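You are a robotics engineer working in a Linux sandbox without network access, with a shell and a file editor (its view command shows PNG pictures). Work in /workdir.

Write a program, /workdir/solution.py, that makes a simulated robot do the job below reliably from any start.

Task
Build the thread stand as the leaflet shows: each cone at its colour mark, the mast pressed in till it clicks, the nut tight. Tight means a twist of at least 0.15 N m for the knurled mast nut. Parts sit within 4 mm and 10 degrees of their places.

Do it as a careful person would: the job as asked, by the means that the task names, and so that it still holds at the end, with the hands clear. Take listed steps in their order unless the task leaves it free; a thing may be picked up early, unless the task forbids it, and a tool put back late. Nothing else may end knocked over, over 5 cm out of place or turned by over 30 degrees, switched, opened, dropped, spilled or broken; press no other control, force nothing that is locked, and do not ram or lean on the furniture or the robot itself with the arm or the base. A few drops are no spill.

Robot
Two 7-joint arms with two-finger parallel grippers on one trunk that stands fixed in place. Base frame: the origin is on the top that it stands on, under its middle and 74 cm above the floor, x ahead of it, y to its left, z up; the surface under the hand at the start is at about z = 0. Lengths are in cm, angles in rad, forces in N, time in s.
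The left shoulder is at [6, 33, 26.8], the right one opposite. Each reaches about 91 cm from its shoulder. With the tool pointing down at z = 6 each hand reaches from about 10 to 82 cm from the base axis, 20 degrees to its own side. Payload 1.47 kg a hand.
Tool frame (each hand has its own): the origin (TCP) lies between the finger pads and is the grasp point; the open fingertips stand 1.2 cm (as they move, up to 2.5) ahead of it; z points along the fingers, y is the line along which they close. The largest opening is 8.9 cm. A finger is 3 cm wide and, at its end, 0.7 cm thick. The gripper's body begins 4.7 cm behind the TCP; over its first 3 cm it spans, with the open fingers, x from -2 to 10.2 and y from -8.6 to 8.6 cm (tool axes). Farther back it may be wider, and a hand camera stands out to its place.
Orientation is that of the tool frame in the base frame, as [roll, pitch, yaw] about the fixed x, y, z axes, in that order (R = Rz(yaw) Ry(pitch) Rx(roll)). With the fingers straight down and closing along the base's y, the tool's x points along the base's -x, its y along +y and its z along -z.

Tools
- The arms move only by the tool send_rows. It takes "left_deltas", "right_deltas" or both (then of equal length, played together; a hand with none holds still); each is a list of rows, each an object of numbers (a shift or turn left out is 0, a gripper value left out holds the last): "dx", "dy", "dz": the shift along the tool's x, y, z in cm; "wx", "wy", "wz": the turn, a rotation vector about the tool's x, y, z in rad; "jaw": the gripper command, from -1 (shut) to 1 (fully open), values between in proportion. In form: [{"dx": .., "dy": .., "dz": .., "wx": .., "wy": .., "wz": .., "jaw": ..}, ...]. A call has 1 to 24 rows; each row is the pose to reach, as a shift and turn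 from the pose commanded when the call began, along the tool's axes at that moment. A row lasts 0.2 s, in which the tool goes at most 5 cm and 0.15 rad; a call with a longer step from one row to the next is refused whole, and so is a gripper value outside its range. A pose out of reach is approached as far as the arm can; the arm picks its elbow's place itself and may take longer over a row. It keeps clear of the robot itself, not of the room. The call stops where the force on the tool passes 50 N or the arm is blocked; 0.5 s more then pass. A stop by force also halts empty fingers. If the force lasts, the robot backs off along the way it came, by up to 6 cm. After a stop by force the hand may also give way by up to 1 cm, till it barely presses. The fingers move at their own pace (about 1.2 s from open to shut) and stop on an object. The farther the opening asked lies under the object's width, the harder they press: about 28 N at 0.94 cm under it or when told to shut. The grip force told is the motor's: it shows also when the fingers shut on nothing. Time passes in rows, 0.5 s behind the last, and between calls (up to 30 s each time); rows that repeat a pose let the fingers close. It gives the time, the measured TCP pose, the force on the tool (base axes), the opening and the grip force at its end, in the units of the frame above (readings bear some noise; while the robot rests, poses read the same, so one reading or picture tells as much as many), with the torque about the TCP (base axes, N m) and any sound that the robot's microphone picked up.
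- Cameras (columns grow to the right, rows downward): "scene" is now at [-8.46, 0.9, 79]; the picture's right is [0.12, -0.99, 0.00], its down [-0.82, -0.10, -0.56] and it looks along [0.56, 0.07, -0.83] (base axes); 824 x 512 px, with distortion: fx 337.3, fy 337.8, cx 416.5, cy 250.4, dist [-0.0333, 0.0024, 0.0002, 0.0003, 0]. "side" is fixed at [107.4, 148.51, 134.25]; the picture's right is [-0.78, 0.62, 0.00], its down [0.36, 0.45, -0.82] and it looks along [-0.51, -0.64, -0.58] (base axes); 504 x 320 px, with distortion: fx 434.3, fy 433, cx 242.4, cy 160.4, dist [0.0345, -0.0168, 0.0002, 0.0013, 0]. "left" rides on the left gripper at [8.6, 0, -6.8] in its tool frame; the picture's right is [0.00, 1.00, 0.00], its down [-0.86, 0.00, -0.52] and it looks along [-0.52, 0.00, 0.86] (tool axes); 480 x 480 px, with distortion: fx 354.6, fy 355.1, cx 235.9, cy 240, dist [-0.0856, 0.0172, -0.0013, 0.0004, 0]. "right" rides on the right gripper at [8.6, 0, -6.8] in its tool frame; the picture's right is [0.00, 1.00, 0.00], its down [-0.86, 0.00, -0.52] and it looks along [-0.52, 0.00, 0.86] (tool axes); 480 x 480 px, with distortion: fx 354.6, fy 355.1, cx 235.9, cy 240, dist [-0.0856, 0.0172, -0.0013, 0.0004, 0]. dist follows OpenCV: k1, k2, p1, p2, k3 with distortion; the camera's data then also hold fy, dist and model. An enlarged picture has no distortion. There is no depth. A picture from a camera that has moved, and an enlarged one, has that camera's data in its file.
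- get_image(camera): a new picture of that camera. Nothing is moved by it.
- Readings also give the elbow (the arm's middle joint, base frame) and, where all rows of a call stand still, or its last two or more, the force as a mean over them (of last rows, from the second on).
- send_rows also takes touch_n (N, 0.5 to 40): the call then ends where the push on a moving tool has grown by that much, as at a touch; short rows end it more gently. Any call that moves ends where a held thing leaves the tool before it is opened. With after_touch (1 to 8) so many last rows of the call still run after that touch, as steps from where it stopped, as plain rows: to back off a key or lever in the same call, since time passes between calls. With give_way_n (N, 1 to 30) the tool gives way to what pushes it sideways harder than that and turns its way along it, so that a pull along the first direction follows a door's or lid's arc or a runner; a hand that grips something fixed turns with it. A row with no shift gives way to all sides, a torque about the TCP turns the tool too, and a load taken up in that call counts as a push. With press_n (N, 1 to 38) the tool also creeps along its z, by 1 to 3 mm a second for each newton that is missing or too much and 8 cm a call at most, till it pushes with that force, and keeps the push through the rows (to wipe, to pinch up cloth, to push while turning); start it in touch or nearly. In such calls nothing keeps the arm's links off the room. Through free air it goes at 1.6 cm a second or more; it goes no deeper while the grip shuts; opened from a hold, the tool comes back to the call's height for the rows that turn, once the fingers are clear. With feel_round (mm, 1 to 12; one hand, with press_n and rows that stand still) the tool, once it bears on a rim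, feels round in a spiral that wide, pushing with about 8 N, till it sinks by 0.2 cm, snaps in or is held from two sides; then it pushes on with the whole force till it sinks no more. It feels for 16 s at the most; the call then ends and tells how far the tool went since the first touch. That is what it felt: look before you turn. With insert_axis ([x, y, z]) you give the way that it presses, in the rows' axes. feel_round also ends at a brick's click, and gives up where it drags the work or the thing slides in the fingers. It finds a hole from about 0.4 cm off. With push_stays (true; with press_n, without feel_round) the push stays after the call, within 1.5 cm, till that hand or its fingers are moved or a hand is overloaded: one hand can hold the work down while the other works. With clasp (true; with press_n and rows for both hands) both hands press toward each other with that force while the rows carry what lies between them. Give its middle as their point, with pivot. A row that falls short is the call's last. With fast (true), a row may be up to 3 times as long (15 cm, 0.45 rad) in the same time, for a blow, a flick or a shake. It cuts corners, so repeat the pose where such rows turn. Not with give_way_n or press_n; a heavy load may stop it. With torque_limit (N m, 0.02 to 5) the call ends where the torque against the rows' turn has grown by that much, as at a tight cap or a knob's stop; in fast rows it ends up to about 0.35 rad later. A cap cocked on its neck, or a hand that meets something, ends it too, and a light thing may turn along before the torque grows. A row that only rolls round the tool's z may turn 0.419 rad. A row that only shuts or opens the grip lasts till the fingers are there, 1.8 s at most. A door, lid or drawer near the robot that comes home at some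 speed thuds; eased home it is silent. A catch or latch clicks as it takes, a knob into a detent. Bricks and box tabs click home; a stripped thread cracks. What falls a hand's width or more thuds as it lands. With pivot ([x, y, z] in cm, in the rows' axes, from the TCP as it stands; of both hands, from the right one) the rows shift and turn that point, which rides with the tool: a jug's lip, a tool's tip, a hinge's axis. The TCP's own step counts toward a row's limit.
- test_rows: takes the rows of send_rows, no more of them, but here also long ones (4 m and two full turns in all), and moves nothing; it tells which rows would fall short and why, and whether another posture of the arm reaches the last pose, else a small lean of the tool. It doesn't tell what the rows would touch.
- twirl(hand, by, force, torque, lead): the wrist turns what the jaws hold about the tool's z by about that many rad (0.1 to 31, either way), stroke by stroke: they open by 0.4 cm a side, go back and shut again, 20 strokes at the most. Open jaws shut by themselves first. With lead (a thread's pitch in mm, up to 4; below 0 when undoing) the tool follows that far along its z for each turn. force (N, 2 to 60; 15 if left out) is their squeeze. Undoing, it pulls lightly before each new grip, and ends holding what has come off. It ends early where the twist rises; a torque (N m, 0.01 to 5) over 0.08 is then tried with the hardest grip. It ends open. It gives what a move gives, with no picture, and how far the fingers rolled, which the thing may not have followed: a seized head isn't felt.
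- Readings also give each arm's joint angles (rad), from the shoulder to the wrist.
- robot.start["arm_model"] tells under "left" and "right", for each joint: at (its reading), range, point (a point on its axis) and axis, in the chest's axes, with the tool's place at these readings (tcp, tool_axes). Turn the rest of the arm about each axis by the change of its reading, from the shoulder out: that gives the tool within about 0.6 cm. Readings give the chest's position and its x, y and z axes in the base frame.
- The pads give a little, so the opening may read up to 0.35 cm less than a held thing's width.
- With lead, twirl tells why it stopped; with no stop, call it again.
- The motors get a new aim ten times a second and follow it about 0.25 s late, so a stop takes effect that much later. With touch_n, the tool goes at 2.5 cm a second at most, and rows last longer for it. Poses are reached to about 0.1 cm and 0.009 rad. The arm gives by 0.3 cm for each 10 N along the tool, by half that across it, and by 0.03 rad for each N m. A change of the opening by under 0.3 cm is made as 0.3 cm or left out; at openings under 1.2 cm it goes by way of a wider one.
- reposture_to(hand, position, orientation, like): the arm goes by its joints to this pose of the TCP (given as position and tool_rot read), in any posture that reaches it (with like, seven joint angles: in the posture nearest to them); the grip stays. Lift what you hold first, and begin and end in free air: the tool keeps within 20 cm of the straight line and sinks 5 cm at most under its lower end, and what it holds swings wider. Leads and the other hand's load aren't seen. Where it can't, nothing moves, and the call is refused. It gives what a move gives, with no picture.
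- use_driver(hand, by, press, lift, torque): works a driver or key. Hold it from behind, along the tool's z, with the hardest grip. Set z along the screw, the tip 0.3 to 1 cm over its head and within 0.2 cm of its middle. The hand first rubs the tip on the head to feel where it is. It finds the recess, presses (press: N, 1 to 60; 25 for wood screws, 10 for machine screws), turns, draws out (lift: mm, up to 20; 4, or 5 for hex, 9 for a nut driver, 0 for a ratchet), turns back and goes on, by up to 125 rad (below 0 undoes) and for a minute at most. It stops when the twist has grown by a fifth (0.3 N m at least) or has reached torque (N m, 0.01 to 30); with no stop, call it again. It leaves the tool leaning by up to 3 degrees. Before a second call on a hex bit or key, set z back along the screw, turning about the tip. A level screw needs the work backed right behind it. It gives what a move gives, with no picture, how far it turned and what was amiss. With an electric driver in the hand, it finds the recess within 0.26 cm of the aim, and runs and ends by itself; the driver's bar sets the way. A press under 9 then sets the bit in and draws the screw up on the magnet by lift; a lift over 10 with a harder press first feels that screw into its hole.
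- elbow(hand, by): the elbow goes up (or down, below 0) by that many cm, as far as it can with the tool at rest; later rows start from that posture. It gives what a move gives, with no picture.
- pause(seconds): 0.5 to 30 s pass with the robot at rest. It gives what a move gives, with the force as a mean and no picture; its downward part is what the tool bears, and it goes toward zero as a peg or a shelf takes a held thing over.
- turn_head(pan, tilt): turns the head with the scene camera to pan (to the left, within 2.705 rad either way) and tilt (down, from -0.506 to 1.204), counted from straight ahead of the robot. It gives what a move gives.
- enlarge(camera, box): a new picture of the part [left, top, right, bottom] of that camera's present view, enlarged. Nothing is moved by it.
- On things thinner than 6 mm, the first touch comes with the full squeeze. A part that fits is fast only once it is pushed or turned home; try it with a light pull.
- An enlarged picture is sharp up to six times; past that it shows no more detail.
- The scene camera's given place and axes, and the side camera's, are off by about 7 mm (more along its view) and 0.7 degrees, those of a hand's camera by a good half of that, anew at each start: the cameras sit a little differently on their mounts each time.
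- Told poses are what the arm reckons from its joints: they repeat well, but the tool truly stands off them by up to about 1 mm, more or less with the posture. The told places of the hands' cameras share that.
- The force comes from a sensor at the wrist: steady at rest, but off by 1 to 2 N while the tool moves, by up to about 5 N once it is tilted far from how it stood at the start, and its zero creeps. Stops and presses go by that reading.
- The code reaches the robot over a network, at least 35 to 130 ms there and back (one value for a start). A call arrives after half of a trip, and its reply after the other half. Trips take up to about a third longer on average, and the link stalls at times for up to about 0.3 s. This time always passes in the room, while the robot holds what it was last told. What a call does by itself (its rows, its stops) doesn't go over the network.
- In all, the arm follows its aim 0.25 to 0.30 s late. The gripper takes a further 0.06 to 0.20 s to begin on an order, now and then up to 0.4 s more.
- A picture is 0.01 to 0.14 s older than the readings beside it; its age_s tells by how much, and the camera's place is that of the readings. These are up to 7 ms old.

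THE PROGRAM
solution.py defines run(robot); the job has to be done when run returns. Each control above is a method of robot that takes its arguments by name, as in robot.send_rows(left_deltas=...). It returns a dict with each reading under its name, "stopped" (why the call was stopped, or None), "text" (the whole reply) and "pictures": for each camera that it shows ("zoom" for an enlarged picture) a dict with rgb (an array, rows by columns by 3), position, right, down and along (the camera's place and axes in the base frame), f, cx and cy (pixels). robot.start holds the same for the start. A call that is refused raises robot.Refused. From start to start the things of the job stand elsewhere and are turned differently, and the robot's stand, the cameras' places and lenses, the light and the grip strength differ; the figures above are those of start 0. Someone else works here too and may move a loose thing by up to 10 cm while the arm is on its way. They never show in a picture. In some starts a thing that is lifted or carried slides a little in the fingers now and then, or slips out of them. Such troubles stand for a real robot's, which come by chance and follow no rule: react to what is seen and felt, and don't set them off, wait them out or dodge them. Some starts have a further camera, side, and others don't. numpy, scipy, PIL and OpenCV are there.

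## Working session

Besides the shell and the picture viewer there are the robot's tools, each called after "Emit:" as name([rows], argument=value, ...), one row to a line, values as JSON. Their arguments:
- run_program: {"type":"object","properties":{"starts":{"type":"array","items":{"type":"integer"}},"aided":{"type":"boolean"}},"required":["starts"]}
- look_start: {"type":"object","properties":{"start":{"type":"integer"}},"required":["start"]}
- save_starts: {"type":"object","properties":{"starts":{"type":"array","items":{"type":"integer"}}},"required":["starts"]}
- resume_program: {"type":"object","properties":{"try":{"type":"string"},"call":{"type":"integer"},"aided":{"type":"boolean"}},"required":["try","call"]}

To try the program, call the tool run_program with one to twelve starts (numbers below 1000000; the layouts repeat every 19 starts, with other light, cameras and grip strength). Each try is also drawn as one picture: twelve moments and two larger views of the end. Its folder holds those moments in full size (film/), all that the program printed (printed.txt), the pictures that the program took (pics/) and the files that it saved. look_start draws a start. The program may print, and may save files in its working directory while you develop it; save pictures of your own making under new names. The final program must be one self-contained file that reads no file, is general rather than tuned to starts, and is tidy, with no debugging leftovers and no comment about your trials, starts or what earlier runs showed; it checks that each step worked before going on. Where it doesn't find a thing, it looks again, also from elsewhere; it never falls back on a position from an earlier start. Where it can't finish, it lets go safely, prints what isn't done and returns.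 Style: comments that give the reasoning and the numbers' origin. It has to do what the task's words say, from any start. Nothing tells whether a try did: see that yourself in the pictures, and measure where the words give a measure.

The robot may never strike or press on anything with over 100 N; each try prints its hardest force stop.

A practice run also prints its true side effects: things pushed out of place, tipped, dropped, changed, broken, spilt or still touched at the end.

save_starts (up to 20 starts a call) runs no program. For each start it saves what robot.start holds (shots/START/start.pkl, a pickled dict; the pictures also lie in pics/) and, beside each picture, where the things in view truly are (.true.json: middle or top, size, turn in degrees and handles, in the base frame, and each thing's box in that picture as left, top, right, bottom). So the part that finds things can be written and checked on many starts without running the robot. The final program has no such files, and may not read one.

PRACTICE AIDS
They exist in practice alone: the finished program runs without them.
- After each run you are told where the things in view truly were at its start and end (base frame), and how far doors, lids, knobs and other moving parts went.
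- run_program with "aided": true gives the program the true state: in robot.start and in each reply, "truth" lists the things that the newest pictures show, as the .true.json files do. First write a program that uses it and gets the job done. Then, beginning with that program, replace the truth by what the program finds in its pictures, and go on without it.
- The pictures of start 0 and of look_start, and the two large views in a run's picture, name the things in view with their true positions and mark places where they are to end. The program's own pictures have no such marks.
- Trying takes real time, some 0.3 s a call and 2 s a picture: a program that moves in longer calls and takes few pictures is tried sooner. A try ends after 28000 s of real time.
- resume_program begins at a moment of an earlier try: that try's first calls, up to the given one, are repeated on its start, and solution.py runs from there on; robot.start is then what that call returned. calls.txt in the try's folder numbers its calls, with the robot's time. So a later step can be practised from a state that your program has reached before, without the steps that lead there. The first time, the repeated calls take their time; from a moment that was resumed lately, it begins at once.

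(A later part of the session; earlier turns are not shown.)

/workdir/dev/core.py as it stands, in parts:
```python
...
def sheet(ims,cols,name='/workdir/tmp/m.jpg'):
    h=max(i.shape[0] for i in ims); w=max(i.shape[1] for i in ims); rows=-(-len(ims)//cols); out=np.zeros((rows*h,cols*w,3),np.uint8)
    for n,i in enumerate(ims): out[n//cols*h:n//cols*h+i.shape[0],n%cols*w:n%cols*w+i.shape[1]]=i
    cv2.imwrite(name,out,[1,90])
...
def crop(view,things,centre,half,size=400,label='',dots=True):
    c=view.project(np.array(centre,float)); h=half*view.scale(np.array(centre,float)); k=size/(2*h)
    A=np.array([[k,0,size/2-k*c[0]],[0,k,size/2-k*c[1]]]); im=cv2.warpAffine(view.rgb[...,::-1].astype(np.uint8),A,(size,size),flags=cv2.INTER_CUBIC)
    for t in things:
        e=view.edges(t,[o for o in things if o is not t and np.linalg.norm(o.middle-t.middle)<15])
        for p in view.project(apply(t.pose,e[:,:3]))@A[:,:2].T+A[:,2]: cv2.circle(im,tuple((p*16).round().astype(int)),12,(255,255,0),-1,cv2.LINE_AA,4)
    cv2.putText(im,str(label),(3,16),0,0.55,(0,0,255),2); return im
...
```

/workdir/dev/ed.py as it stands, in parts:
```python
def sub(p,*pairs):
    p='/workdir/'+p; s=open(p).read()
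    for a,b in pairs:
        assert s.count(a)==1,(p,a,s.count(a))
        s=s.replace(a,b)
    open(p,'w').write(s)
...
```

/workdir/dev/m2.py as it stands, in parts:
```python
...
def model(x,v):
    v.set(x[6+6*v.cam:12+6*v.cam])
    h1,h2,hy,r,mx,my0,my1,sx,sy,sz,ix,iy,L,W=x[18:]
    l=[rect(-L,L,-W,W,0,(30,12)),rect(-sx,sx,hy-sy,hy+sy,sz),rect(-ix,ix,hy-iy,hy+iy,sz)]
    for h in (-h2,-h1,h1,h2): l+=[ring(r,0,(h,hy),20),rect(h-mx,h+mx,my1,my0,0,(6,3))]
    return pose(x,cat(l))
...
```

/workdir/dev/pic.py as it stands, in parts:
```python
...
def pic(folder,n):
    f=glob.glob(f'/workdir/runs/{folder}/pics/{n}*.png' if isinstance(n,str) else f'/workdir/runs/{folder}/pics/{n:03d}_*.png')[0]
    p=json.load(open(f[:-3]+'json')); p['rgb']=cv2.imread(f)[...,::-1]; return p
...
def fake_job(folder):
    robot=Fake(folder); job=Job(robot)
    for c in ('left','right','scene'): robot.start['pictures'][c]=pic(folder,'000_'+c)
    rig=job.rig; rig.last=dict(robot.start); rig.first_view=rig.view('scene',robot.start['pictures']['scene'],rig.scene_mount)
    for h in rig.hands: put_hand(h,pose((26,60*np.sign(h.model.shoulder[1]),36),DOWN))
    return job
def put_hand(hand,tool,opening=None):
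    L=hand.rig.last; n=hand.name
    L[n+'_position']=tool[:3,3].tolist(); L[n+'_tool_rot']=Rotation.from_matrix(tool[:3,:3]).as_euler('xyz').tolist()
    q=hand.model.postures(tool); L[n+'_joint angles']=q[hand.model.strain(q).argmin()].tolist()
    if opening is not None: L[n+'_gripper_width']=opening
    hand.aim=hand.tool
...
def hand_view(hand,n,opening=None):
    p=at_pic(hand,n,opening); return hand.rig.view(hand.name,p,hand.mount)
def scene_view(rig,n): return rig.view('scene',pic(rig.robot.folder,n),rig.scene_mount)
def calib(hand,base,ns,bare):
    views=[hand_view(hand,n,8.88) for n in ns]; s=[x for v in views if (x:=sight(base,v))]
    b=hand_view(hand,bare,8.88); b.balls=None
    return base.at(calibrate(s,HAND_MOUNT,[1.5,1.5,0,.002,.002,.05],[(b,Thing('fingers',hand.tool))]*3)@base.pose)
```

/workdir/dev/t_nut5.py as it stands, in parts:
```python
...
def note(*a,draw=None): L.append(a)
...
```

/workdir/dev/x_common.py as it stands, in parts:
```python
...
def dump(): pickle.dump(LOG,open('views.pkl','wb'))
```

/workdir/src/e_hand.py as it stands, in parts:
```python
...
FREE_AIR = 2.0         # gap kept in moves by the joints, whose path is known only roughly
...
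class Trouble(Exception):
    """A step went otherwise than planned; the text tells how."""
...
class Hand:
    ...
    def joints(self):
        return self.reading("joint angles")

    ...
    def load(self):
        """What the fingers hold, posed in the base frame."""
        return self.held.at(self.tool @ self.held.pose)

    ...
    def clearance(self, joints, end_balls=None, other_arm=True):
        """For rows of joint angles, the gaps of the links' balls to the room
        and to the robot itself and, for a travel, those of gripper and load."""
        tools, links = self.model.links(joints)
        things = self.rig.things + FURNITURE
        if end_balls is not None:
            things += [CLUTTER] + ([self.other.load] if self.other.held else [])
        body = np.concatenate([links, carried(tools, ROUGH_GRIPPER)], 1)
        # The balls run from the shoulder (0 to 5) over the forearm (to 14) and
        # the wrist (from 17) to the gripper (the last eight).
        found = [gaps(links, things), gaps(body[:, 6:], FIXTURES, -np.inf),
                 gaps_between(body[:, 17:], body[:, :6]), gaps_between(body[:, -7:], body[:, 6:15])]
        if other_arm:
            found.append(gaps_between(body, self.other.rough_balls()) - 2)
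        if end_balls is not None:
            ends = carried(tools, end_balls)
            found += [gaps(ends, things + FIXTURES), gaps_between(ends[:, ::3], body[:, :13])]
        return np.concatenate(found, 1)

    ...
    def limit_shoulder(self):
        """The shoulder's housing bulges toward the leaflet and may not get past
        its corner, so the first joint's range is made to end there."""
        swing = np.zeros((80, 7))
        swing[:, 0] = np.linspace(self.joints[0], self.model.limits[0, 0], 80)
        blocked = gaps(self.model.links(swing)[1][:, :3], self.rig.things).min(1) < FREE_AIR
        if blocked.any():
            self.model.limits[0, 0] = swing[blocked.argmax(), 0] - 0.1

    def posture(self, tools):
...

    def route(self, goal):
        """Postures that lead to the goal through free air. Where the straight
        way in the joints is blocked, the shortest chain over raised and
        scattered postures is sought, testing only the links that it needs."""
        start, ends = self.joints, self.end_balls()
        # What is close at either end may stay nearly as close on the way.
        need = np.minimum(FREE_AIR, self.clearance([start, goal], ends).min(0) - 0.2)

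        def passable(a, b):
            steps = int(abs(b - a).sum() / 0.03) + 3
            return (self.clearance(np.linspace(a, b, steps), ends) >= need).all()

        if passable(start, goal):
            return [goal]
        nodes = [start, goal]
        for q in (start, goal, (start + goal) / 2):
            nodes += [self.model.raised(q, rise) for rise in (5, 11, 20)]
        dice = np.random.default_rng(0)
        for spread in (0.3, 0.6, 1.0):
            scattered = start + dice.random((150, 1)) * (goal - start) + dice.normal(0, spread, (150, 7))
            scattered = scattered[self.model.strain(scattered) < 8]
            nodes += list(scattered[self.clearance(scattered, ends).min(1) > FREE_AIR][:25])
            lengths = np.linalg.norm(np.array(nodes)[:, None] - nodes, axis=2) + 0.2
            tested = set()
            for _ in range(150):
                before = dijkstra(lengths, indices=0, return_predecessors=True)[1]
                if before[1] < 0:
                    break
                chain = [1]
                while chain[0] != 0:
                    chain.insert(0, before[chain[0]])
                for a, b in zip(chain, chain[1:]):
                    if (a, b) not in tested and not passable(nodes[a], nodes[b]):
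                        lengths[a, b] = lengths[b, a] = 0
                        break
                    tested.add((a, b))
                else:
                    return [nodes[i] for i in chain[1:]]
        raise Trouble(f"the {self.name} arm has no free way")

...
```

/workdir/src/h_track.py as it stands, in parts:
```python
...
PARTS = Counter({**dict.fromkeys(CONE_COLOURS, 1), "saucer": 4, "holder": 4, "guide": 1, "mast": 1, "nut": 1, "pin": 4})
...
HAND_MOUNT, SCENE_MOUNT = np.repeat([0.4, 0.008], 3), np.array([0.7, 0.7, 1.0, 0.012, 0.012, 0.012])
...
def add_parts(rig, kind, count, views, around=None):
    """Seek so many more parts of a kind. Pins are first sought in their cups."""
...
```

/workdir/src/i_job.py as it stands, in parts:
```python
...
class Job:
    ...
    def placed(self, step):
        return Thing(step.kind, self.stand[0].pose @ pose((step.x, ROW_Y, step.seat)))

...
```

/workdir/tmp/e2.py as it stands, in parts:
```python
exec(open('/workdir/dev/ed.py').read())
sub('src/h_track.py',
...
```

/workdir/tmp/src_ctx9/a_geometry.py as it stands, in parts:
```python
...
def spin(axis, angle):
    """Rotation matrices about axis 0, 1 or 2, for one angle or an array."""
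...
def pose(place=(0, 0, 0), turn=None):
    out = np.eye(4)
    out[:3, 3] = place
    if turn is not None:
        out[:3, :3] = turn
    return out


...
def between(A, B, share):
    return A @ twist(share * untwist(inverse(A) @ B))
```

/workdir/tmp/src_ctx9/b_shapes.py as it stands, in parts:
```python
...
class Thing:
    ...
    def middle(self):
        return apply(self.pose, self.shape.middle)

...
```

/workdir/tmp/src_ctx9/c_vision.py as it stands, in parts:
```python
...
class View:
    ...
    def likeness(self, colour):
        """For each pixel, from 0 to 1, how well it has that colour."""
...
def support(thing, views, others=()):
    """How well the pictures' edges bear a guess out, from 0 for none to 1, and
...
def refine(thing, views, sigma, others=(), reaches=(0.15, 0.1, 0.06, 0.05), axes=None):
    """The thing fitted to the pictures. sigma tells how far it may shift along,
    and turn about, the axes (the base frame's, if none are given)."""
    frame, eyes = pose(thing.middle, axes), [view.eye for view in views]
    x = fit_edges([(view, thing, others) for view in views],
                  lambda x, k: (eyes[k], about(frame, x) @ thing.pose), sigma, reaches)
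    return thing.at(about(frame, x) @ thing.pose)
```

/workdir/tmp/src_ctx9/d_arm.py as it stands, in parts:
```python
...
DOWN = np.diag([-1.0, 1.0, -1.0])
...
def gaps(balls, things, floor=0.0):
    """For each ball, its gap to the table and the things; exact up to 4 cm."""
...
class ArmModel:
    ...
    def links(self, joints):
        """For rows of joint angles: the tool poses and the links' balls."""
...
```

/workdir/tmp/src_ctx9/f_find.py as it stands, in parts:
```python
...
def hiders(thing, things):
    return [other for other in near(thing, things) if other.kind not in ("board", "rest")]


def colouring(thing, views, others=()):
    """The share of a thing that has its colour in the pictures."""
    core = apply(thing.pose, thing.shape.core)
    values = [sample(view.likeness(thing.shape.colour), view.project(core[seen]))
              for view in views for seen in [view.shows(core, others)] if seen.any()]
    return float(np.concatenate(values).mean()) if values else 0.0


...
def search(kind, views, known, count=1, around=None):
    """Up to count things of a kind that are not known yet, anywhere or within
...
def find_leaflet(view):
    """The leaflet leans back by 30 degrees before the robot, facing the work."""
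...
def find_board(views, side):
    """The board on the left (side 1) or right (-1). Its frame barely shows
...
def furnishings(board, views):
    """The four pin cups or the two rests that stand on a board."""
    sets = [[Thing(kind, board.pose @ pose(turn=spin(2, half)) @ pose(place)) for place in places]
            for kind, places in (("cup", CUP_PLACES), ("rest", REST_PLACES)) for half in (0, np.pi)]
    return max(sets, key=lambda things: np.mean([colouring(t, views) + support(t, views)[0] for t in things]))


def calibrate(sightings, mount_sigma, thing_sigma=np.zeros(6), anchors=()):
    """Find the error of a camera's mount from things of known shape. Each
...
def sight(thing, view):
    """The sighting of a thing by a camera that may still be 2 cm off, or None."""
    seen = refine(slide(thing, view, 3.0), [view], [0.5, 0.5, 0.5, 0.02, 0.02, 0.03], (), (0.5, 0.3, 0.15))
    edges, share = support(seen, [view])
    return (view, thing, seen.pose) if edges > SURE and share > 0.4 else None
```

```bash
cd /workdir; cp -r src tmp/src_v2; cat dev/ed.py; sed -n 1,212p src/f_find.py; sed -n '/^def confirmed/,/^def glance/p' src/h_track.py; grep -n "^SEEN" -B3 -A12 src/*.py
```

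```text
def sub(p,*pairs):
    p='/workdir/'+p; s=open(p).read()
    for a,b in pairs:
        assert s.count(a)==1,(p,a,s.count(a))
        s=s.replace(a,b)
    open(p,'w').write(s)
def redo(p,name,text):
    """replace the top-level def or method `name` by text"""
    import re
    p='/workdir/'+p; s=open(p).read()
    m=re.search(r'^( *)def '+name+r'\(.*?(?=\n+(?:\1[^\s\)]|[^\s\)])|\n*\Z)',s,re.S|re.M); assert m,name
    open(p,'w').write(s[:m.start()]+text.strip('\n')+s[m.end():])


# ---------------------------------------------------------------------------
# Finding things without knowing where they are.
# ---------------------------------------------------------------------------

BEARERS = ("board", "base", "rest")       # what a loose part may lie on
SURE = 0.5             # edge support of a right fit is 0.5 to 0.9, of a wrong one under 0.42


def lies(kind):
    """The turns in which a thing of this kind can come to rest."""
    def headings(count, whole=TAU):
        return spin(2, np.arange(count) * whole / count)

    upright, over, on_side = np.eye(3)[None], spin(0, [np.pi]), spin(0, np.pi / 2)
    if kind == "base":
        return headings(90)
    if kind == "mast":
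        return np.concatenate([headings(72) @ on_side, headings(72) @ spin(1, np.pi / 2)])
    if kind == "guide":
        return np.concatenate([headings(48, np.pi), headings(48, np.pi) @ over, headings(96) @ on_side])
    if kind == "saucer":         # it may hang over a board's edge
        return np.concatenate([upright, over, headings(8) @ spin(0, 0.33), headings(8) @ spin(0, 2.8)])
    if kind == "pin":
        return np.concatenate([upright, headings(24, np.pi) @ on_side])
    if kind == "nut":
        return np.concatenate([upright, over, headings(16) @ on_side, headings(8) @ spin(0, 0.8)])
    return np.concatenate([upright, over, headings(20) @ spin(0, 1.65), headings(20) @ spin(0, 1.42)])


def ground_height(places, known, inset=0.0):
    """The height of the table, or of what lies flat on it, at these places."""
    height = np.zeros(places.shape[:-1])
    for thing in known:
        if thing.kind in BEARERS:
            own, (size, centre) = undo(thing.pose, places), thing.shape.boxes[0]
            inside = (abs(own[..., :2]) < np.divide(size[:2], 2) - inset).all(-1)
            height = np.maximum(height, inside * (thing.pose[2, 3] + centre[2] + size[2] / 2))
    return height


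def settled(thing, known):
    """The thing laid exactly on what bears it: pictures tell a height to 2 mm
    only, and a lean to 3 degrees."""
    middle, turn = thing.middle, thing.pose[:3, :3]
    # A round part can stand on its ends; a square one also lie on its sides.
    own = max(turn.T if thing.shape.boxes else turn.T[2:], key=lambda axis: abs(axis[2]))
    level = least_turn(own, UP * np.copysign(1, own[2])) @ turn
    change = abs((thing.shape.hull - thing.shape.middle) @ (level - turn)[2]).max()
    if abs(own[2]) > np.cos(0.05) or (thing.shape.boxes and change < 0.35):
        turn = level
    place = pose(middle - turn @ thing.shape.middle, turn)
    points = apply(place, np.vstack([thing.shape.points, thing.shape.hull, thing.shape.fixed_edges[:, :3]]))
    gap = (points[:, 2] - ground_height(points, known, 0.15)).min()
    return thing.at(shifted(place, -gap * UP)) if abs(gap) < 0.45 else thing


def near(thing, things, gap=14.0):
    """The others that may hide part of a thing or touch it."""
    return [other for other in things if other is not thing and other.kind != "leaflet"
            and np.linalg.norm(other.middle - thing.middle) < gap + other.shape.radius + thing.shape.radius / 2]


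def hiders(thing, things):
    return [other for other in near(thing, things) if other.kind not in ("board", "rest")]


def colouring(thing, views, others=()):
    """The share of a thing that has its colour in the pictures."""
    core = apply(thing.pose, thing.shape.core)
    values = [sample(view.likeness(thing.shape.colour), view.project(core[seen]))
              for view in views for seen in [view.shows(core, others)] if seen.any()]
    return float(np.concatenate(values).mean()) if values else 0.0


def own_support(thing, views, known):
    """The edge support that isn't owed to known things. A thin shape can fit
    well between two edges of something else."""
    values = [[0.0]]
    for view in views:
        at, normals = view.outline(thing.pose, view.edges(thing, hiders(thing, known)))
        scale, own = view.scale(thing.middle), np.ones(len(at), bool)
        for other in near(thing, known, 3):
            theirs, across = view.outline(other.pose, view.edges(other))
            apart = (at[:, None] - theirs) / scale
            own &= ~((abs((apart * across).sum(2)) < 0.15) & (np.linalg.norm(apart, axis=2) < 0.7)
                     & (abs(normals @ across.T) > 0.95)).any(1)
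        if len(at):
            values.append(own * view.agreement(at, normals, 0.03 * scale))
    return np.concatenate(values).mean()


def evidence(thing, views, others):
    """For choosing between fits at one place: the number of edge points that
    lie right on a sharp edge. A share wouldn't do, since a saucer taken for
    upside down explains fewer edges, but as well. The colour tells best to
    which side a lying nut has its collar."""
    count = 0.0
    for view in views:
        at, normals = view.outline(thing.pose, view.edges(thing, others))
        if len(at):
            found, weight = view.nearest_edges(at, normals, 2.0)
            along = np.maximum(view.agreement(at, normals, 0.03 * view.scale(thing.middle)), 0)
            count += (along * weight * np.exp(-((found - at) ** 2).sum(1))).sum()
    return count * colouring(thing, views, others)


def search(kind, views, known, count=1, around=None):
    """Up to count things of a kind that are not known yet, anywhere or within
    a circle (x, y, radius). Colour tells where to try, each lie of the shape is
    laid down there, and the edges decide."""
    shape, turns, known = SHAPES[kind], lies(kind), list(known)
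    step = max(0.35, shape.radius / 16)
    seeds = table_grid(step)
    if around is not None:
        seeds = seeds[np.linalg.norm(seeds[:, :2] - around[:2], axis=1) < around[2]]
    seeds[:, 2] = ground_height(seeds, known) + 1.0
    solid = [thing for thing in known if thing.kind not in BEARERS]
    inside, hits, masks = [], [], []
    for view in views:
        mask, scale = view.likeness(shape.colour), view.scale(view.ground(view.centre, 0)[0])
        inside.append(view.inside(view.project(seeds)))
        hits.append(inside[-1] & (sample(maximum_filter(mask, int(1.6 * scale) + 1), view.project(seeds)) > 0.6))
        # A patch much wider than the thing is something else.
        width = int(scale * (6 + 2 * np.median(np.ptp(shape.hull, axis=0))))
        masks.append(mask * (1 - 0.7 * cv2.blur(mask, (width, width))))

    # Places where many of the pictures have the colour nearby.
    seeds = seeds[np.sum(hits, 0) >= np.maximum(0.4 * np.sum(inside, 0), 1)]
    if len(seeds):
        seeds = seeds[gaps(np.c_[seeds, np.zeros(len(seeds))], known, -np.inf) > 0.2]
    shown = np.array([view.shows(seeds, solid) for view in views])
    seeds, shown = seeds[shown.any(0)], shown[:, shown.any(0)]
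    if not len(seeds):
        return []

    middles, colour = np.tile(seeds, (len(turns), 1, 1)), np.zeros((len(turns), len(seeds)))
    for i, turn in enumerate(turns):
        feet = (shape.points - shape.middle) @ turn.T
        feet = feet[feet[:, 2] < feet[:, 2].min() + 1.5]
        feet = feet[np.argsort(feet[:, 2])[::len(feet) // 40 + 1]]
        middles[i, :, 2] = (ground_height(seeds[:, None] + 0.8 * feet, known) - feet[:, 2]).max(1)
        core = middles[i, :, None] + (shape.core - shape.middle) @ turn.T
        for view, mask, seen in zip(views, masks, shown):
            if seen.any():
                colour[i, seen] += sample(mask, view.project(core[seen])).mean(1)
    colour /= shown.sum(0)
    # Tried last are places that only one picture shows, and those on the base,
    # which has the colours of all but the brightest parts.
    on_base = (abs(seeds[:, 2] - 1 - BASE_TOP) < 0.2) & (shape.colour not in ("steel", "white"))
    priority, need = (1 - 0.5 / shown.sum(0)) * (1 - 0.5 * on_base), SURE + 0.2 + 0.15 * on_base

    found = []
    for _ in range(count + 14):
        best = ((colour.max(0) > 0.2) * colour.max(0) * priority).argmax()
        if len(found) == count or colour[:, best].max() <= 0.2:
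            break
        close = np.linalg.norm(seeds[:, :2] - seeds[best, :2], axis=1) < 1.3 + 0.2 * shape.radius
        here = [view for view in views if view.inside(view.project(seeds[close])).any()]
        guesses = []
        for i in np.argsort(-colour[:, close].max(1))[:45]:
            some = np.flatnonzero(close)[np.argsort(-colour[i, close])[:25]]
            guess = Thing(kind, pose(middles[i, some[0]] - turns[i] @ shape.middle, turns[i]))
            shifts, score = middles[i, some] - guess.middle, 0.5 * colour[i, some]
            for view in here:
                edges = shape.edges(undo(guess.pose, view.eye[:3, 3]))
                edges = edges[::len(edges) // 80 + 1]
                at = view.project(apply(guess.pose, edges[:, :3]) + shifts[:, None])
                spread = 0.4 * step * view.scale(guess.middle)
                score += view.agreement(at, view.outline(guess.pose, edges)[1], spread).mean(1) / len(here)
            guesses.append((score.max(), guess.at(shifted(guess.pose, shifts[score.argmax()]))))
        colour[:, close] = 0
        fits, sure = [], False
        # A nut's grooves can pass for its rims at this coarse stage, so all its lies are fitted.
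        for _, guess in sorted(guesses, key=lambda pair: -pair[0])[:None if kind == "nut" else 5]:
            others = hiders(guess, known)
            sigma = [1, 1, 0, 0, 0, 0.05] if kind == "base" else [0.5, 0.5, 0.3, 0.15, 0.15, 0.15]
            fit = refine(guess, here, sigma, others, step * np.array([1.2, 0.8, 0.5, 0.3]))
            edges, colours = support(fit, here, others)[0], colouring(fit, here, others)
            if edges < 0.22 and not fits:
                break
            # It has to rest on something, and can't share its place with another thing.
            if edges + 0.3 * colours > 0.55: note("   #  fit", kind, fit.middle, "%.2f %.2f own %.2f gap %.2f" % (edges, colours, own_support(fit, here, known), gaps(specks(fit), near(fit, known)).min()))  #DEV
            if (abs(gaps(specks(fit), near(fit, known)).min()) < 0.6 and own_support(fit, here, known) > 0.33
                    and all(np.linalg.norm(fit.middle - other.middle) > 1 for other in others)):
                fits.append(fit)
                # Any white edge has a pin's colour, and a nut's grooves cross its edges.
                sure |= edges + 0.3 * min(colours, 1 - 0.25 * (kind == "pin")) + 0.12 * (kind == "nut") > need[best]
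        if sure:
            thing = max(fits, key=lambda fit: evidence(fit, here, hiders(fit, known)))
            found.append(thing)
            known.append(thing)
            colour[:, np.linalg.norm(seeds[:, :2] - thing.middle[:2], axis=1) < 0.7 * shape.radius] = 0
    return found


def pin_on_end(views, known):
    """Where a pin stands that has fallen on its end, or None. Its flanks mirror
    what is round it, but its top is a small bright spot from every side."""
    tops, merit = table_grid(0.25), 0
    tops[:, 2] = ground_height(tops, known) + 9
    tops = tops[gaps(np.c_[tops, np.zeros(len(tops))], known, -np.inf) > 1]
    for view in views:
        mask, at = view.likeness("steel"), view.project(tops)
        width = int(3 * view.scale(view.ground(view.centre, 9)[0]))
        # The top itself gives about 0.55, a bright line 0.3, and all else under 0.
        merit = merit + view.inside(at) * (sample(mask - 2 * cv2.blur(mask, (width, width)), at) - 0.2)
    note("   # pin on end", tops[merit.argmax()], merit.max())  #DEV
    return pose(tops[merit.argmax()] - 9 * UP) if merit.max() > 1.2 else None


def confirmed(thing, views, things):
    """Whether the pictures show a thing at its place; None if they can't tell."""
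    others = hiders(thing, things)
    edges, share = support(refine(thing, views, [0.15, 0.15, 0.05, 0.02, 0.02, 0.02], others), views, others)
    note("   confirm", thing.kind, thing.middle, "%.2f %.2f" % (edges, share))  #DEV
    return edges > enough(thing) if share > IN_SIGHT else None


def follow_stand(stand, views):
    """Find the stand again, up to 12 cm and 40 degrees from where it was."""
    base, guesses = stand[0], []
    view = max(views, key=lambda view: support(base, [view])[1])
    for yaw in np.arange(-0.7, 0.71, 0.05):
        turn = about(base.pose, (0, 0, 0, 0, 0, yaw))
        slid = slide(base.at(turn @ base.pose), view, 12, [thing.at(turn @ thing.pose) for thing in stand[1:]])
        guesses.append(slid.pose)
    scored = []
    for place in guesses + [base.pose]:
        others = [thing.at(place @ inverse(base.pose) @ thing.pose) for thing in stand[1:]]
        fit = refine(base.at(place), [view], [0.3, 0.3, 0, 0, 0, 0.03], others, (0.3, 0.2, 0.1))
        scored.append((support(fit, [view], others)[0], fit.pose))
    edges, place = max(scored, key=lambda pair: pair[0])
    note("follow stand %.2f" % edges, untwist(inverse(base.pose) @ place), draw=([view], [base.at(place)], []))  #DEV
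    if edges < SEEN:
        raise Trouble("the stand is not to be seen where it was, nor near there")
    return place


def missing(rig):
    """The parts that are neither held nor known to be anywhere."""
    return PARTS - Counter(thing.kind for thing in rig.things + [hand.held for hand in rig.hands if hand.held])


def restock(rig, stand, wide, needed):
    """Bring the loose parts up to date: forget those that the overview no
    longer shows, and seek the missing ones from close by. That starts where the
    overview hints at them and goes on to where they were last known. If none of
    the needed kind is left, it ends with a sweep of the whole table."""
    for thing in [thing for thing in rig.things if thing.kind in PARTS and thing not in stand]:
        if confirmed(thing, wide, rig.things) is False:
            rig.forget(thing)
    hints = [thing.middle for kind, count in missing(rig).items() for thing in search(kind, wide, rig.things, count)]
    places, rig.traces = hints + rig.traces, []
    unfitted = PARTS[needed] - sum(thing.kind == needed for thing in stand)
    note("restock", dict(missing(rig)), "hints", hints, "traces", places[len(hints):])  #DEV
    for number, place in enumerate(places + SWEEP):
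        if not missing(rig) or (number >= len(places) and missing(rig)[needed] < max(unfitted, 1)):
            return
        close = look_around(rig, place)
        for kind, count in missing(rig).items():
            add_parts(rig, kind, count, wide + close, np.r_[place[:2], 18])
        note("  looked round", place, "still missing", dict(missing(rig)), draw=(close, [t for t in rig.things if t.kind in PARTS], []))  #DEV


def glance(hand, thing):
src/h_track.py-10-# The stated errors of the cameras' places (cm) and axes (rad).
src/h_track.py-11-HAND_MOUNT, SCENE_MOUNT = np.repeat([0.4, 0.008], 3), np.array([0.7, 0.7, 1.0, 0.012, 0.012, 0.012])
src/h_track.py-12-SWEEP = [np.array([x, y, 2.0]) for y in (0, 26, -26, 52, -52) for x in (56, 38)]      # close-ups that cover the table
src/h_track.py:13:SEEN = 0.42            # the edge support that confirms a thing where it is expected
src/h_track.py-14-IN_SIGHT = 0.25        # the share of its edges that a picture has to show to tell anything
src/h_track.py-15-
src/h_track.py-16-
src/h_track.py-17-def enough(thing):
src/h_track.py-18-    """The edge support that confirms a loose part. A standing pin mirrors the
src/h_track.py-19-    felt and may reach only 0.25, a lying nut with its grooves 0.3, while an
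src/h_track.py-20-    empty cup or the bare table stays under 0.1."""
src/h_track.py-21-    return {("pin", True): 0.17, ("nut", False): 0.22}.get((thing.kind, abs(thing.axis[2]) > 0.9), SEEN)
src/h_track.py-22-
src/h_track.py-23-
src/h_track.py-24-def corners(centres, half):
src/h_track.py-25-    """The corners of boxes round these points."""
```

```bash
cd /workdir; export OMP_NUM_THREADS=1; cat > /tmp/e1.py <<'E'
exec(open('/workdir/dev/ed.py').read())
sub('src/e_hand.py',
("""        # The balls run from the shoulder (0 to 5) over the forearm (to 14) and
        # the wrist (from 17) to the gripper (the last eight).
        found = [gaps(links, things),""","""        # The balls run from the shoulder (0 to 5) over the forearm (to 14) and
        # the wrist (from 17) to the gripper (the last eight). The first two are
        # the shoulder's housing, which is kept clear by the first joint's range.
        found = [gaps(links[:, 2:], things),"""),
("""        its corner, so the first joint's range is made to end there.\"\"\"
        swing = np.zeros((80, 7))
        swing[:, 0] = np.linspace(self.joints[0], self.model.limits[0, 0], 80)
        blocked = gaps(self.model.links(swing)[1][:, :3], self.rig.things).min(1) < FREE_AIR
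        if blocked.any():
            self.model.limits[0, 0] = swing[blocked.argmax(), 0] - 0.1
""","""        its corner, so the first joint's range is made to end there. The swing
        is tried from the table's side (1 rad) outward.\"\"\"
        swing = np.zeros((100, 7))
        swing[:, 0] = np.linspace(1, self.model.limits[0, 0], 100)
        blocked = gaps(self.model.links(swing)[1][:, :3], self.rig.things).min(1) < FREE_AIR
        if blocked.any():
            self.model.limits[0, 0] = swing[blocked.argmax(), 0] - 0.1
"""),
("    def route(self, goal):","    def route(self, goal, margin=FREE_AIR):"),
("""        scattered postures is sought, testing only the links that it needs.\"\"\"""","""        scattered postures is sought, testing only the links that it needs.
        If there is none, half the usual gap has to do.\"\"\""""),
("need = np.minimum(FREE_AIR, self","need = np.minimum(margin, self"),
(".min(1) > FREE_AIR][:25])",".min(1) > margin][:25])"),
("""        raise Trouble(f"the {self.name} arm has no free way")""","""        if margin == FREE_AIR:
            note("   route with half the gap")  #DEV
            return self.route(goal, FREE_AIR / 2)
        raise Trouble(f"the {self.name} arm has no free way")"""))
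E
python3 /tmp/e1.py; grep -n "for thing, hidden in zip(found, others)" -B3 -A6 src/h_track.py
(timeout 200 python3 dev/t_122.py 121 122 127 > tmp/o1.txt 2>&1 &)
ls runs/035_start137/pics | grep png | head -75 | tr '\n' ' '; echo;  ls runs/035_start128/pics | grep png | head -35 | tr '\n' ' '; echo; ls runs/035_start131/pics | grep png | tail -60 | tr '\n' ' '; sed -n '/^def calibrate_hand/,/^def survey/p;/^def look_around/,/^def /p;/^def close_ups/,/^def /p' src/h_track.py; sed -n '/def likeness/,/    def [a-z]*(self, [a-z]*, /p' src/c_vision.py; sleep 10; cat tmp/o1.txt
```

```text
330-    views[1].told = shifted(told, -x[14:])
331-    found = [thing.at(move @ thing.pose) for thing, move in zip(things, moves(x))]
332-    note("gauge", load.kind, "load", untwist(inverse(pads) @ found[0].pose @ inverse(before) @ pads) * np.repeat([10, 57.3], 3), "base", x[6:9] * 10, "%.2f" % np.degrees(x[11]), "play", x[12:14] * 10, "scene", x[14:] * 10, "sup", np.ravel([[support(t, [v], h) for t, h in zip(found, others)] for v in views]), draw=(views, found, [t for t in hiders(base, rig.things) if t not in things]))  #DEV
333:    for thing, hidden in zip(found, others):
334-        if support(thing, views, hidden)[0] < SEEN:
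335-            raise Trouble(f"the {thing.name} is not where it should be seen")
336-    hand.held.pose = inverse(hand.tool) @ found[0].pose
337-    return found[1].pose, apply(moves(x)[2], entry)
000_left.png 000_right.png 000_scene.png 000_side.png 006_zoom.png 007_zoom.png 008_zoom.png 014_zoom.png 018_zoom.png 022_zoom.png 026_zoom.png 029_zoom.png 030_left.png 038_zoom.png 042_zoom.png 046_zoom.png 050_zoom.png 053_zoom.png 054_right.png 060_zoom.png 061_zoom.png 062_zoom.png 066_left.png 070_left.png 074_left.png 079_right.png 083_right.png 086_right.png 091_zoom.png 102_zoom.png 103_zoom.png 104_zoom.png 108_right.png 111_right.png 115_right.png 120_zoom.png 130_zoom.png 131_zoom.png 135_zoom.png 136_zoom.png 146_zoom.png 150_zoom.png 161_zoom.png 162_zoom.png 168_zoom.png 169_zoom.png 170_zoom.png 174_right.png 177_right.png 180_right.png 185_zoom.png 195_zoom.png 196_zoom.png 201_zoom.png 202_zoom.png 203_zoom.png 207_right.png 210_right.png 213_right.png 219_left.png 222_left.png 225_left.png 229_left.png 232_left.png 235_left.png 238_left.png 242_left.png 245_left.png 250_zoom.png 260_zoom.png 261_zoom.png 262_zoom.png 266_right.png 269_right.png 272_right.png 
000_left.png 000_right.png 000_scene.png 000_side.png 006_zoom.png 007_zoom.png 008_zoom.png 013_zoom.png 017_zoom.png 021_zoom.png 025_zoom.png 028_zoom.png 029_left.png 037_zoom.png 041_zoom.png 045_zoom.png 049_zoom.png 053_zoom.png 054_right.png 059_zoom.png 060_zoom.png 061_zoom.png 065_left.png 069_left.png 073_left.png 078_right.png 082_right.png 085_right.png 092_zoom.png 103_zoom.png 104_zoom.png 108_zoom.png 109_zoom.png 118_zoom.png 123_zoom.png 
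424_zoom.png 433_zoom.png 434_zoom.png 444_zoom.png 451_zoom.png 460_zoom.png 461_zoom.png 471_zoom.png 477_zoom.png 487_zoom.png 488_zoom.png 498_zoom.png 502_zoom.png 511_zoom.png 512_zoom.png 522_zoom.png 527_zoom.png 537_zoom.png 538_zoom.png 542_zoom.png 543_zoom.png 552_zoom.png 556_zoom.png 557_zoom.png 558_zoom.png 562_right.png 565_right.png 568_right.png 573_zoom.png 597_zoom.png 608_left.png 609_zoom.png 618_left.png 623_zoom.png 635_zoom.png 636_zoom.png 643_zoom.png 644_zoom.png 645_zoom.png 650_zoom.png 651_zoom.png 657_zoom.png 658_zoom.png 659_zoom.png 664_zoom.png 665_zoom.png 671_zoom.png 672_zoom.png 673_zoom.png 686_zoom.png 687_zoom.png 688_zoom.png 694_zoom.png 706_zoom.png 707_zoom.png 714_zoom.png 715_zoom.png 720_zoom.png 733_zoom.png 734_zoom.png def close_ups(hand, targets, half=None):
    """Pictures of a hand's camera from several sides; targets are (place, distance)."""
    hand.other.park()
    views = []
    for target, distance in targets:
        try:
            hand.view_from(np.array(target, float), distance, views)
        except Trouble as trouble:
            print(trouble)
        else:
            views.append(hand.look(None if half is None else corners(target, half)))
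            views[-1].blockers += [hand.load] if hand.held else []
    return views


def look_around(rig, place):
def look_around(rig, place):
    """Three close-ups of a place, by the hand of that side unless it is full."""
    hand = max(rig.hands, key=lambda hand: np.sign(hand.model.shoulder[1]) * place[1] - 25 * bool(hand.held))
    return close_ups(hand, [((place[0] + ahead, place[1], 2), distance)
                            for ahead, distance in ((0, 38), (-5, 32), (5, 32))])


def calibrate_hand(hand, base):
def calibrate_hand(hand, base):
    """Calibrate a hand's camera on the base, seen from five sides, which gives
    its turn, and on its own open fingers, which give its place. Gives the base
    as this hand finds it, and the pictures."""
    hand.set_opening(FULL_OPENING)
    views = close_ups(hand, [(base.middle, distance) for distance in (35, 26, 35, 26, 30)], (11, 11, 0))
    sightings = [sighting for view in views if (sighting := sight(base, view))]
    if len(sightings) >= 3:
        bare = hand.look()
        bare.balls = None
        fingers = [(bare, Thing("fingers", hand.tool))] * 3
        base = base.at(calibrate(sightings, HAND_MOUNT, [1.5, 1.5, 0, 0.002, 0.002, 0.05], fingers) @ base.pose)
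        note("calibrated", hand.name, len(sightings), hand.mount * np.repeat([10, 1000], 3), base.middle, support(fingers[0][1], [bare]), [round(support(base, [v])[0], 2) for v in views], draw=([bare], [fingers[0][1]], []))  #DEV
        if all(support(base, [view])[0] > SURE for view, _, _ in sightings):
            return base, views
    raise Trouble(f"the {hand.name} camera's pictures of the base don't agree")


def find_base(rig):
    """The base in the overview or, failing that, in close-ups across the table."""
    for place in [None] + SWEEP:
        for base in search("base", overview(rig) if place is None else look_around(rig, place)[:1], []):
            return base.at(shifted(base.pose, -base.pose[2, 3] * UP))
    raise Trouble("the base is nowhere to be seen")


def read_marks(base, views):
    """The colour of the mark at each station."""
    def merit(x, colour):
        middle = Shape(colour, marks=[rectangle((2, 0.6), (x, MARK_Y, BASE_TOP))])
        return colouring(Thing("mark", base.pose, middle), views)

    merits = {(x, colour): merit(x, colour) for x in STATIONS for colour in CONE_COLOURS}
    return max(itertools.permutations(CONE_COLOURS),
               key=lambda order: sum(merits[pair] for pair in zip(STATIONS, order)))


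def survey(rig):
    def likeness(self, colour):
        """For each pixel, from 0 to 1, how well it has that colour."""
        if self.tints is None:
            level = np.log(cv2.GaussianBlur(self.rgb, (0, 0), 1.0) + 10)
            tints = np.stack([level[..., 0] - level[..., 1], level[..., 2] - level[..., 1], level[..., 1]], -1)
            places = table_grid(1.5)
            places = places[self.shows(places)]
            top = sample(tints, self.project(places)) if len(places) > 20 else tints[::9, ::9].reshape(-1, 3)
            # Bare wood is the warmest wide area; only small parts are warmer.
            order = np.argsort(top[:, 0] - top[:, 1])
            self.tints = tints - np.median(top[order[int(0.65 * len(top)):int(0.92 * len(top))]], 0)
        if self.liked[0] != colour:
            low, high = np.array(COLOURS[colour], np.float32).T
            off = np.maximum(np.maximum(low - self.tints, self.tints - high), 0) / np.float32([0.025, 0.035, 0.15])
            self.liked = colour, np.exp(-(off ** 2).sum(2))
        return self.liked[1]

    def field(self, spread):
        """The direction of the edges at each pixel, as a doubled angle so that
        light on dark and dark on light count alike. Its length nears 1 where
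        the brightness steps by well over 5 %, whatever the light."""
        spread = 0.7 * 1.4 ** round(np.log(max(spread, 0.7) / 0.7) / np.log(1.4))
        if spread not in self.fields:
            level = cv2.GaussianBlur(np.log(self.rgb + 20), (0, 0), 0.8)
            gx, gy = (cv2.Sobel(level, -1, dx, 1 - dx, scale=0.125) for dx in (1, 0))
            parts = np.stack([(gx * gx - gy * gy).mean(2), (2 * gx * gy).mean(2), (gx * gx + gy * gy).mean(2)], -1)
            parts = cv2.GaussianBlur(parts, (0, 0), spread)
            self.fields[spread] = parts[..., :2] / (parts[..., 2:] + 0.012 ** 2 / max(spread, 1.0))
        return self.fields[spread]

    def agreement(self, at, normals, spread):
121 leaflet [ 29.   -19.57   0.4   11.46  21.56  25.82] lim [-0.08  3.05] [-3.05  3.05]
 parked [ 0.39 -0.48 -1.05  1.83 -0.41  1.56 -2.18] [-0.9  -0.18 -0.06  1.85 -0.01  1.47 -2.53]
  view left [ 0.68  0.24 -0.02  1.74  0.16  1.36 -2.53] 0.1s
  park [ 0.39 -0.48 -1.05  1.83 -0.41  1.56 -2.18]
  view left [ 0.41 -0.34 -0.34  2.36  0.03  1.3  -2.53] 0.1s
  park [ 0.39 -0.48 -1.05  1.83 -0.41  1.56 -2.18]
  view right [ 0.44  0.25  0.25  1.74  0.1   1.35 -2.49] 0.1s
  park [-0.9  -0.18 -0.06  1.85 -0.01  1.47 -2.53]
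  view right [-0.14 -0.37  0.13  2.41  0.27  1.23 -2.23] 0.1s
  park [-0.9  -0.18 -0.06  1.85 -0.01  1.47 -2.53]
122 leaflet [ 26.64 -22.05   0.4   10.33  19.59  25.82] lim [-0.21  3.05] [-0.    3.05]
 parked [ 0.23 -0.38 -0.98  1.84 -0.31  1.52  2.44] [ 0.45 -0.53 -1.08  1.83 -0.46  1.58 -2.14]
  view left [ 0.9   0.23 -0.16  1.77 -0.15  1.32  2.36] 0.1s
  park [ 0.23 -0.38 -0.98  1.84 -0.31  1.52  2.44]
  view left [ 0.24 -0.35 -0.08  2.4  -0.22  1.26  2.36] 0.1s
  park [ 0.23 -0.38 -0.98  1.84 -0.31  1.52  2.44]
  view right [ 0.67  0.24 -0.02  1.73  0.16  1.36 -2.53] 0.1s
  park [ 0.45 -0.53 -1.08  1.83 -0.46  1.58 -2.14]
  view right [ 0.56 -0.36 -0.47  2.36 -0.01  1.3  -2.49] 0.1s
  park [ 0.45 -0.53 -1.08  1.83 -0.46  1.58 -2.14]
127 leaflet [ 28.9  -22.03   0.4   12.13  19.42  25.82] lim [-3.05  3.05] [-0.29  3.05]
 parked [-0.6  -0.19 -0.33  1.85 -0.06  1.47 -2.49] [ 0.23 -0.38 -0.98  1.84 -0.31  1.52 -2.27]
  view left [ 0.69  0.24 -0.03  1.74  0.16  1.36 -2.53] 0.1s
  park [-0.9  -0.18 -0.06  1.85 -0.01  1.47 -2.53]
  view left [-0.16 -0.37  0.15  2.41  0.28  1.23 -2.23] 0.1s
  park [-0.9  -0.18 -0.06  1.85 -0.01  1.47 -2.53]
  view right [ 0.68  0.24 -0.02  1.74  0.16  1.36 -2.53] 0.1s
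  park [ 0.23 -0.38 -0.98  1.84 -0.31  1.52 -2.27]
  view right [ 0.25 -0.32 -0.2   2.36  0.08  1.3  -2.57] 0.1s
  park [ 0.23 -0.38 -0.98  1.84 -0.31  1.52 -2.27]
```

```bash
cd /workdir; export OMP_NUM_THREADS=1; cat >> dev/pic.py <<'E'
def pics(folder): return [(int(os.path.basename(f)[:3]),os.path.basename(f)[4:-4]) for f in sorted(glob.glob(f'/workdir/runs/{folder}/pics/*.png'))]
def park_fake(h): put_hand(h,pose((30,68*np.sign(h.model.shoulder[1]),36),DOWN))
def surveyed(folder,bx,by,deg):
    """redo the survey on a final run's pictures"""
    job=fake_job(folder); rig=job.rig; L,R=rig.hands; P=[n for n,_ in pics(folder) if n]
    rig.things=[find_leaflet(rig.first_view)]
    base=Thing('base',pose((bx,by,0),spin(2,np.radians(deg))))
    for h in rig.hands: park_fake(h)
    a=calib(L,base,P[3:8],P[8]); park_fake(L); b=calib(R,base,P[9:14],P[14]); park_fake(R); base.pose=between(a.pose,b.pose,.5)
    wide=[scene_view(rig,n) for n in P[15:18]]; S=[s for v in wide if (s:=sight(base,v))]; calibrate(S,SCENE_MOUNT)
    S=[(v,base,base.pose) for v,_,_ in S]; boards,views=[],list(wide)
    for side,h,ns in((1,L,P[18:21]),(-1,R,P[21:24])):
        rough=find_board(wide,side); close=[hand_view(h,n,8.88) for n in ns]; park_fake(h)
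        board=find_board(close,side) or rough; views+=close; boards.append(board)
        S+=[(v,board,rough.pose) for v in wide if support(board,[v])[1]>.3]
    calibrate(S,SCENE_MOUNT)
    rig.things=[find_leaflet(rig.first_view),base]+boards+[t for b in boards for t in furnishings(b,views)]
    for kind,count in PARTS.items(): add_parts(rig,kind,count,views)
    job.stand=[base]; job.views=views
    return job
def cached(folder,*a):
    f=f'/workdir/tmp/sv_{folder}.pkl'
    if not os.path.exists(f):
        job=surveyed(folder,*a); r=job.rig
        pickle.dump(([(t.kind,t.pose) for t in r.things],[h.mount for h in r.hands]+[r.scene_mount]),open(f,'wb'))
    T,M=pickle.load(open(f,'rb')); job=fake_job(folder); r=job.rig
    for m,v in zip([h.mount for h in r.hands]+[r.scene_mount],M): m[:]=v
    r.things=[Thing(k,p) for k,p in T]; job.stand=[r.things[1]]
    for h in r.hands: park_fake(h)
    return job
E
cat > dev/t_137.py <<'E'
exec(open('/workdir/dev/pic.py').read())
job=cached('035_start137',48.2,-13.1,180); rig=job.rig; L,R=rig.hands
print([(t.kind,t.middle.round(1).tolist()) for t in rig.things])
rig.things=[t for t in rig.things if t.kind!='pin']
for k in range(3):
    p=job.placed(job.step); job.stand.append(p); rig.things.append(p)
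wide=[scene_view(rig,n) for n in (260,261,262)]; close=[hand_view(R,n,3.0) for n in (266,269,272)]
true=Thing('pin',pose((48.2,-42.9,1.7),spin(2,np.radians(95))@spin(0,np.pi/2))@pose((0,0,-4.5)))
true=refine(true,close,[.3,.3,.1,.1,.1,.1]); print(true.middle,true.axis)
for v in wide+close: print(support(true,[v],hiders(true,rig.things)),colouring(true,[v]))
print('wide',[t.middle for t in search('pin',wide,rig.things,1)])
n=len(rig.things); add_parts(rig,'pin',1,wide+close,np.r_[45,-42,18]); print([(t.middle,t.axis) for t in rig.things[n:]])
sheet([crop(v,[true],true.middle,7,450,dots=False) for v in [wide[2]]+close]+[cv2.resize(cv2.cvtColor((v.likeness('steel')*255).astype(np.uint8),cv2.COLOR_GRAY2BGR),(450,450)) for v in [wide[2]]+close],4)
E
cat > dev/t_131.py <<'E'
exec(open('/workdir/dev/pic.py').read())
job=cached('035_start131',49.5,-6.8,14); print([(t.kind,t.middle.round(1).tolist()) for t in job.rig.things])
E
(python3 dev/t_131.py > tmp/o1.txt 2>&1 &); time python3 dev/t_137.py | grep -v "#  fit \(saucer\|holder\|red\|teal\|yellow\|pink\|nut\|mast\|guide\)"; grep -n -A14 "^COLOURS" src/*.py
```

```text
[('leaflet', [21.1, 4.5, 13.1]), ('base', [48.1, -13.1, 1.9]), ('board', [48.4, 26.0, 0.6]), ('board', [48.3, -39.1, 0.6]), ('rest', [57.4, 19.9, 1.8]), ('rest', [56.8, 32.8, 1.8]), ('cup', [37.7, -49.2, 2.0]), ('cup', [37.5, -42.8, 2.0]), ('cup', [37.2, -36.4, 2.0]), ('cup', [37.0, -30.0, 2.0]), ('red', [41.0, 29.5, 5.3]), ('yellow', [39.2, 18.3, 5.3]), ('teal', [44.5, 35.7, 5.3]), ('pink', [45.0, 22.5, 5.3]), ('saucer', [62.7, -31.3, 1.8]), ('saucer', [50.2, -33.6, 1.8]), ('saucer', [57.3, -41.8, 1.8]), ('saucer', [63.7, -51.2, 1.6]), ('holder', [43.6, -29.3, 2.9]), ('holder', [43.4, -46.3, 2.9]), ('holder', [30.3, -38.6, 1.1]), ('holder', [30.6, -48.3, 1.0]),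 ('guide', [59.6, 26.5, 2.9]), ('mast', [53.9, 26.6, 2.9]), ('nut', [46.3, 15.9, 2.2]), ('pin', [37.7, -49.2, 5.7]), ('pin', [37.5, -42.8, 5.7]), ('pin', [37.2, -36.4, 5.7]), ('pin', [36.9, -30.0, 5.7])]
[ 48.04 -42.88   1.68] [ 0.99  0.1  -0.02]
(0.0, 0.0) 0.0
(0.0, 0.0) 0.0
(0.40907871209972296, 1.0) 0.6018921136856079
(0.48097218972527195, 1.0) 0.5480068922042847
(0.5322392793958475, 1.0) 0.6902121305465698
(0.40670063752100233, 0.9381443298969072) 0.5145846605300903
   #  fit pin [ 56.46 -26.9    1.75] 0.37 0.68 own 0.06 gap -0.18
   #  fit pin [ 48.73 -30.15   1.62] 0.37 0.62 own 0.27 gap -0.09
wide []
   #  fit pin [ 48.08 -42.63   1.36] 0.53 0.56 own 0.53 gap -0.40
   #  fit pin [ 48.13 -42.94   1.53] 0.43 0.54 own 0.43 gap -0.28
   #  fit pin [ 47.61 -42.52   1.76] 0.50 0.54 own 0.49 gap -0.09
   #  fit pin [ 47.37 -42.86   1.66] 0.40 0.51 own 0.40 gap -0.08
[(array([ 48.08, -42.63,   1.79]), array([0.99, 0.11, 0.02]))]
src/c_vision.py:10:COLOURS = {
src/c_vision.py-11-    "white": ((-0.14, -0.08), (0.17, 0.26), (-0.15, 0.6)),
src/c_vision.py-12-    "grey": ((-0.22, -0.10), (0.21, 0.40), (-0.75, 0.1)),
src/c_vision.py-13-    "steel": ((-0.18, -0.06), (0.13, 0.32), (-0.12, 0.7)),       # its highlight; the rest mirrors the room
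src/c_vision.py-14-    "slate": ((-0.18, -0.04), (0.15, 0.35), (-1.25, -0.5)),
src/c_vision.py-15-    "black": ((-0.16, -0.03), (0.12, 0.32), (-2.5, -0.95)),
src/c_vision.py-16-    "wood": ((-0.025, 0.04), (-0.07, 0.04), (-0.6, 0.3)),
src/c_vision.py-17-    "felt": ((-0.09, -0.035), (0.06, 0.16), (-0.5, 0.1)),
src/c_vision.py-18-    "brown": ((0.08, 0.17), (-0.14, 0.0), (-0.75, -0.1)),
src/c_vision.py-19-    "brass": ((-0.08, 0.22), (-0.9, -0.2), (-1.7, 0.6)),
src/c_vision.py-20-    "red": ((0.40, 1.2), (0.15, 0.5), (-1.7, -0.3)),
src/c_vision.py-21-    "yellow": ((0.03, 0.2), (-1.1, -0.26), (-0.85, 0.3)),
src/c_vision.py-22-    "teal": ((-1.3, -0.33), (0.1, 0.32), (-1.2, 0.1)),
src/c_vision.py-23-    "pink": ((0.12, 0.34), (0.27, 0.52), (-0.9, 0.25)),
src/c_vision.py-24-}Traceback (most recent call last):
  File "/workdir/dev/t_137.py", line 13, in <module>
    sheet([crop(v,[true],true.middle,7,450,dots=False) for v in [wide[2]]+close]+[cv2.resize(cv2.cvtColor((v.likeness('steel')*255).astype(np.uint8),cv2.COLOR_GRAY2BGR),(450,450)) for v in [wide[2]]+close],4)
           ~~~~^^^^^^^^^^^^^^^^^^^^^^^^^^^^^^^^^^^^^^^
TypeError: crop() got an unexpected keyword argument 'dots'

real	0m43.616s
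user	0m42.874s
sys	0m0.479s
```

View /workdir/tmp/m.jpg

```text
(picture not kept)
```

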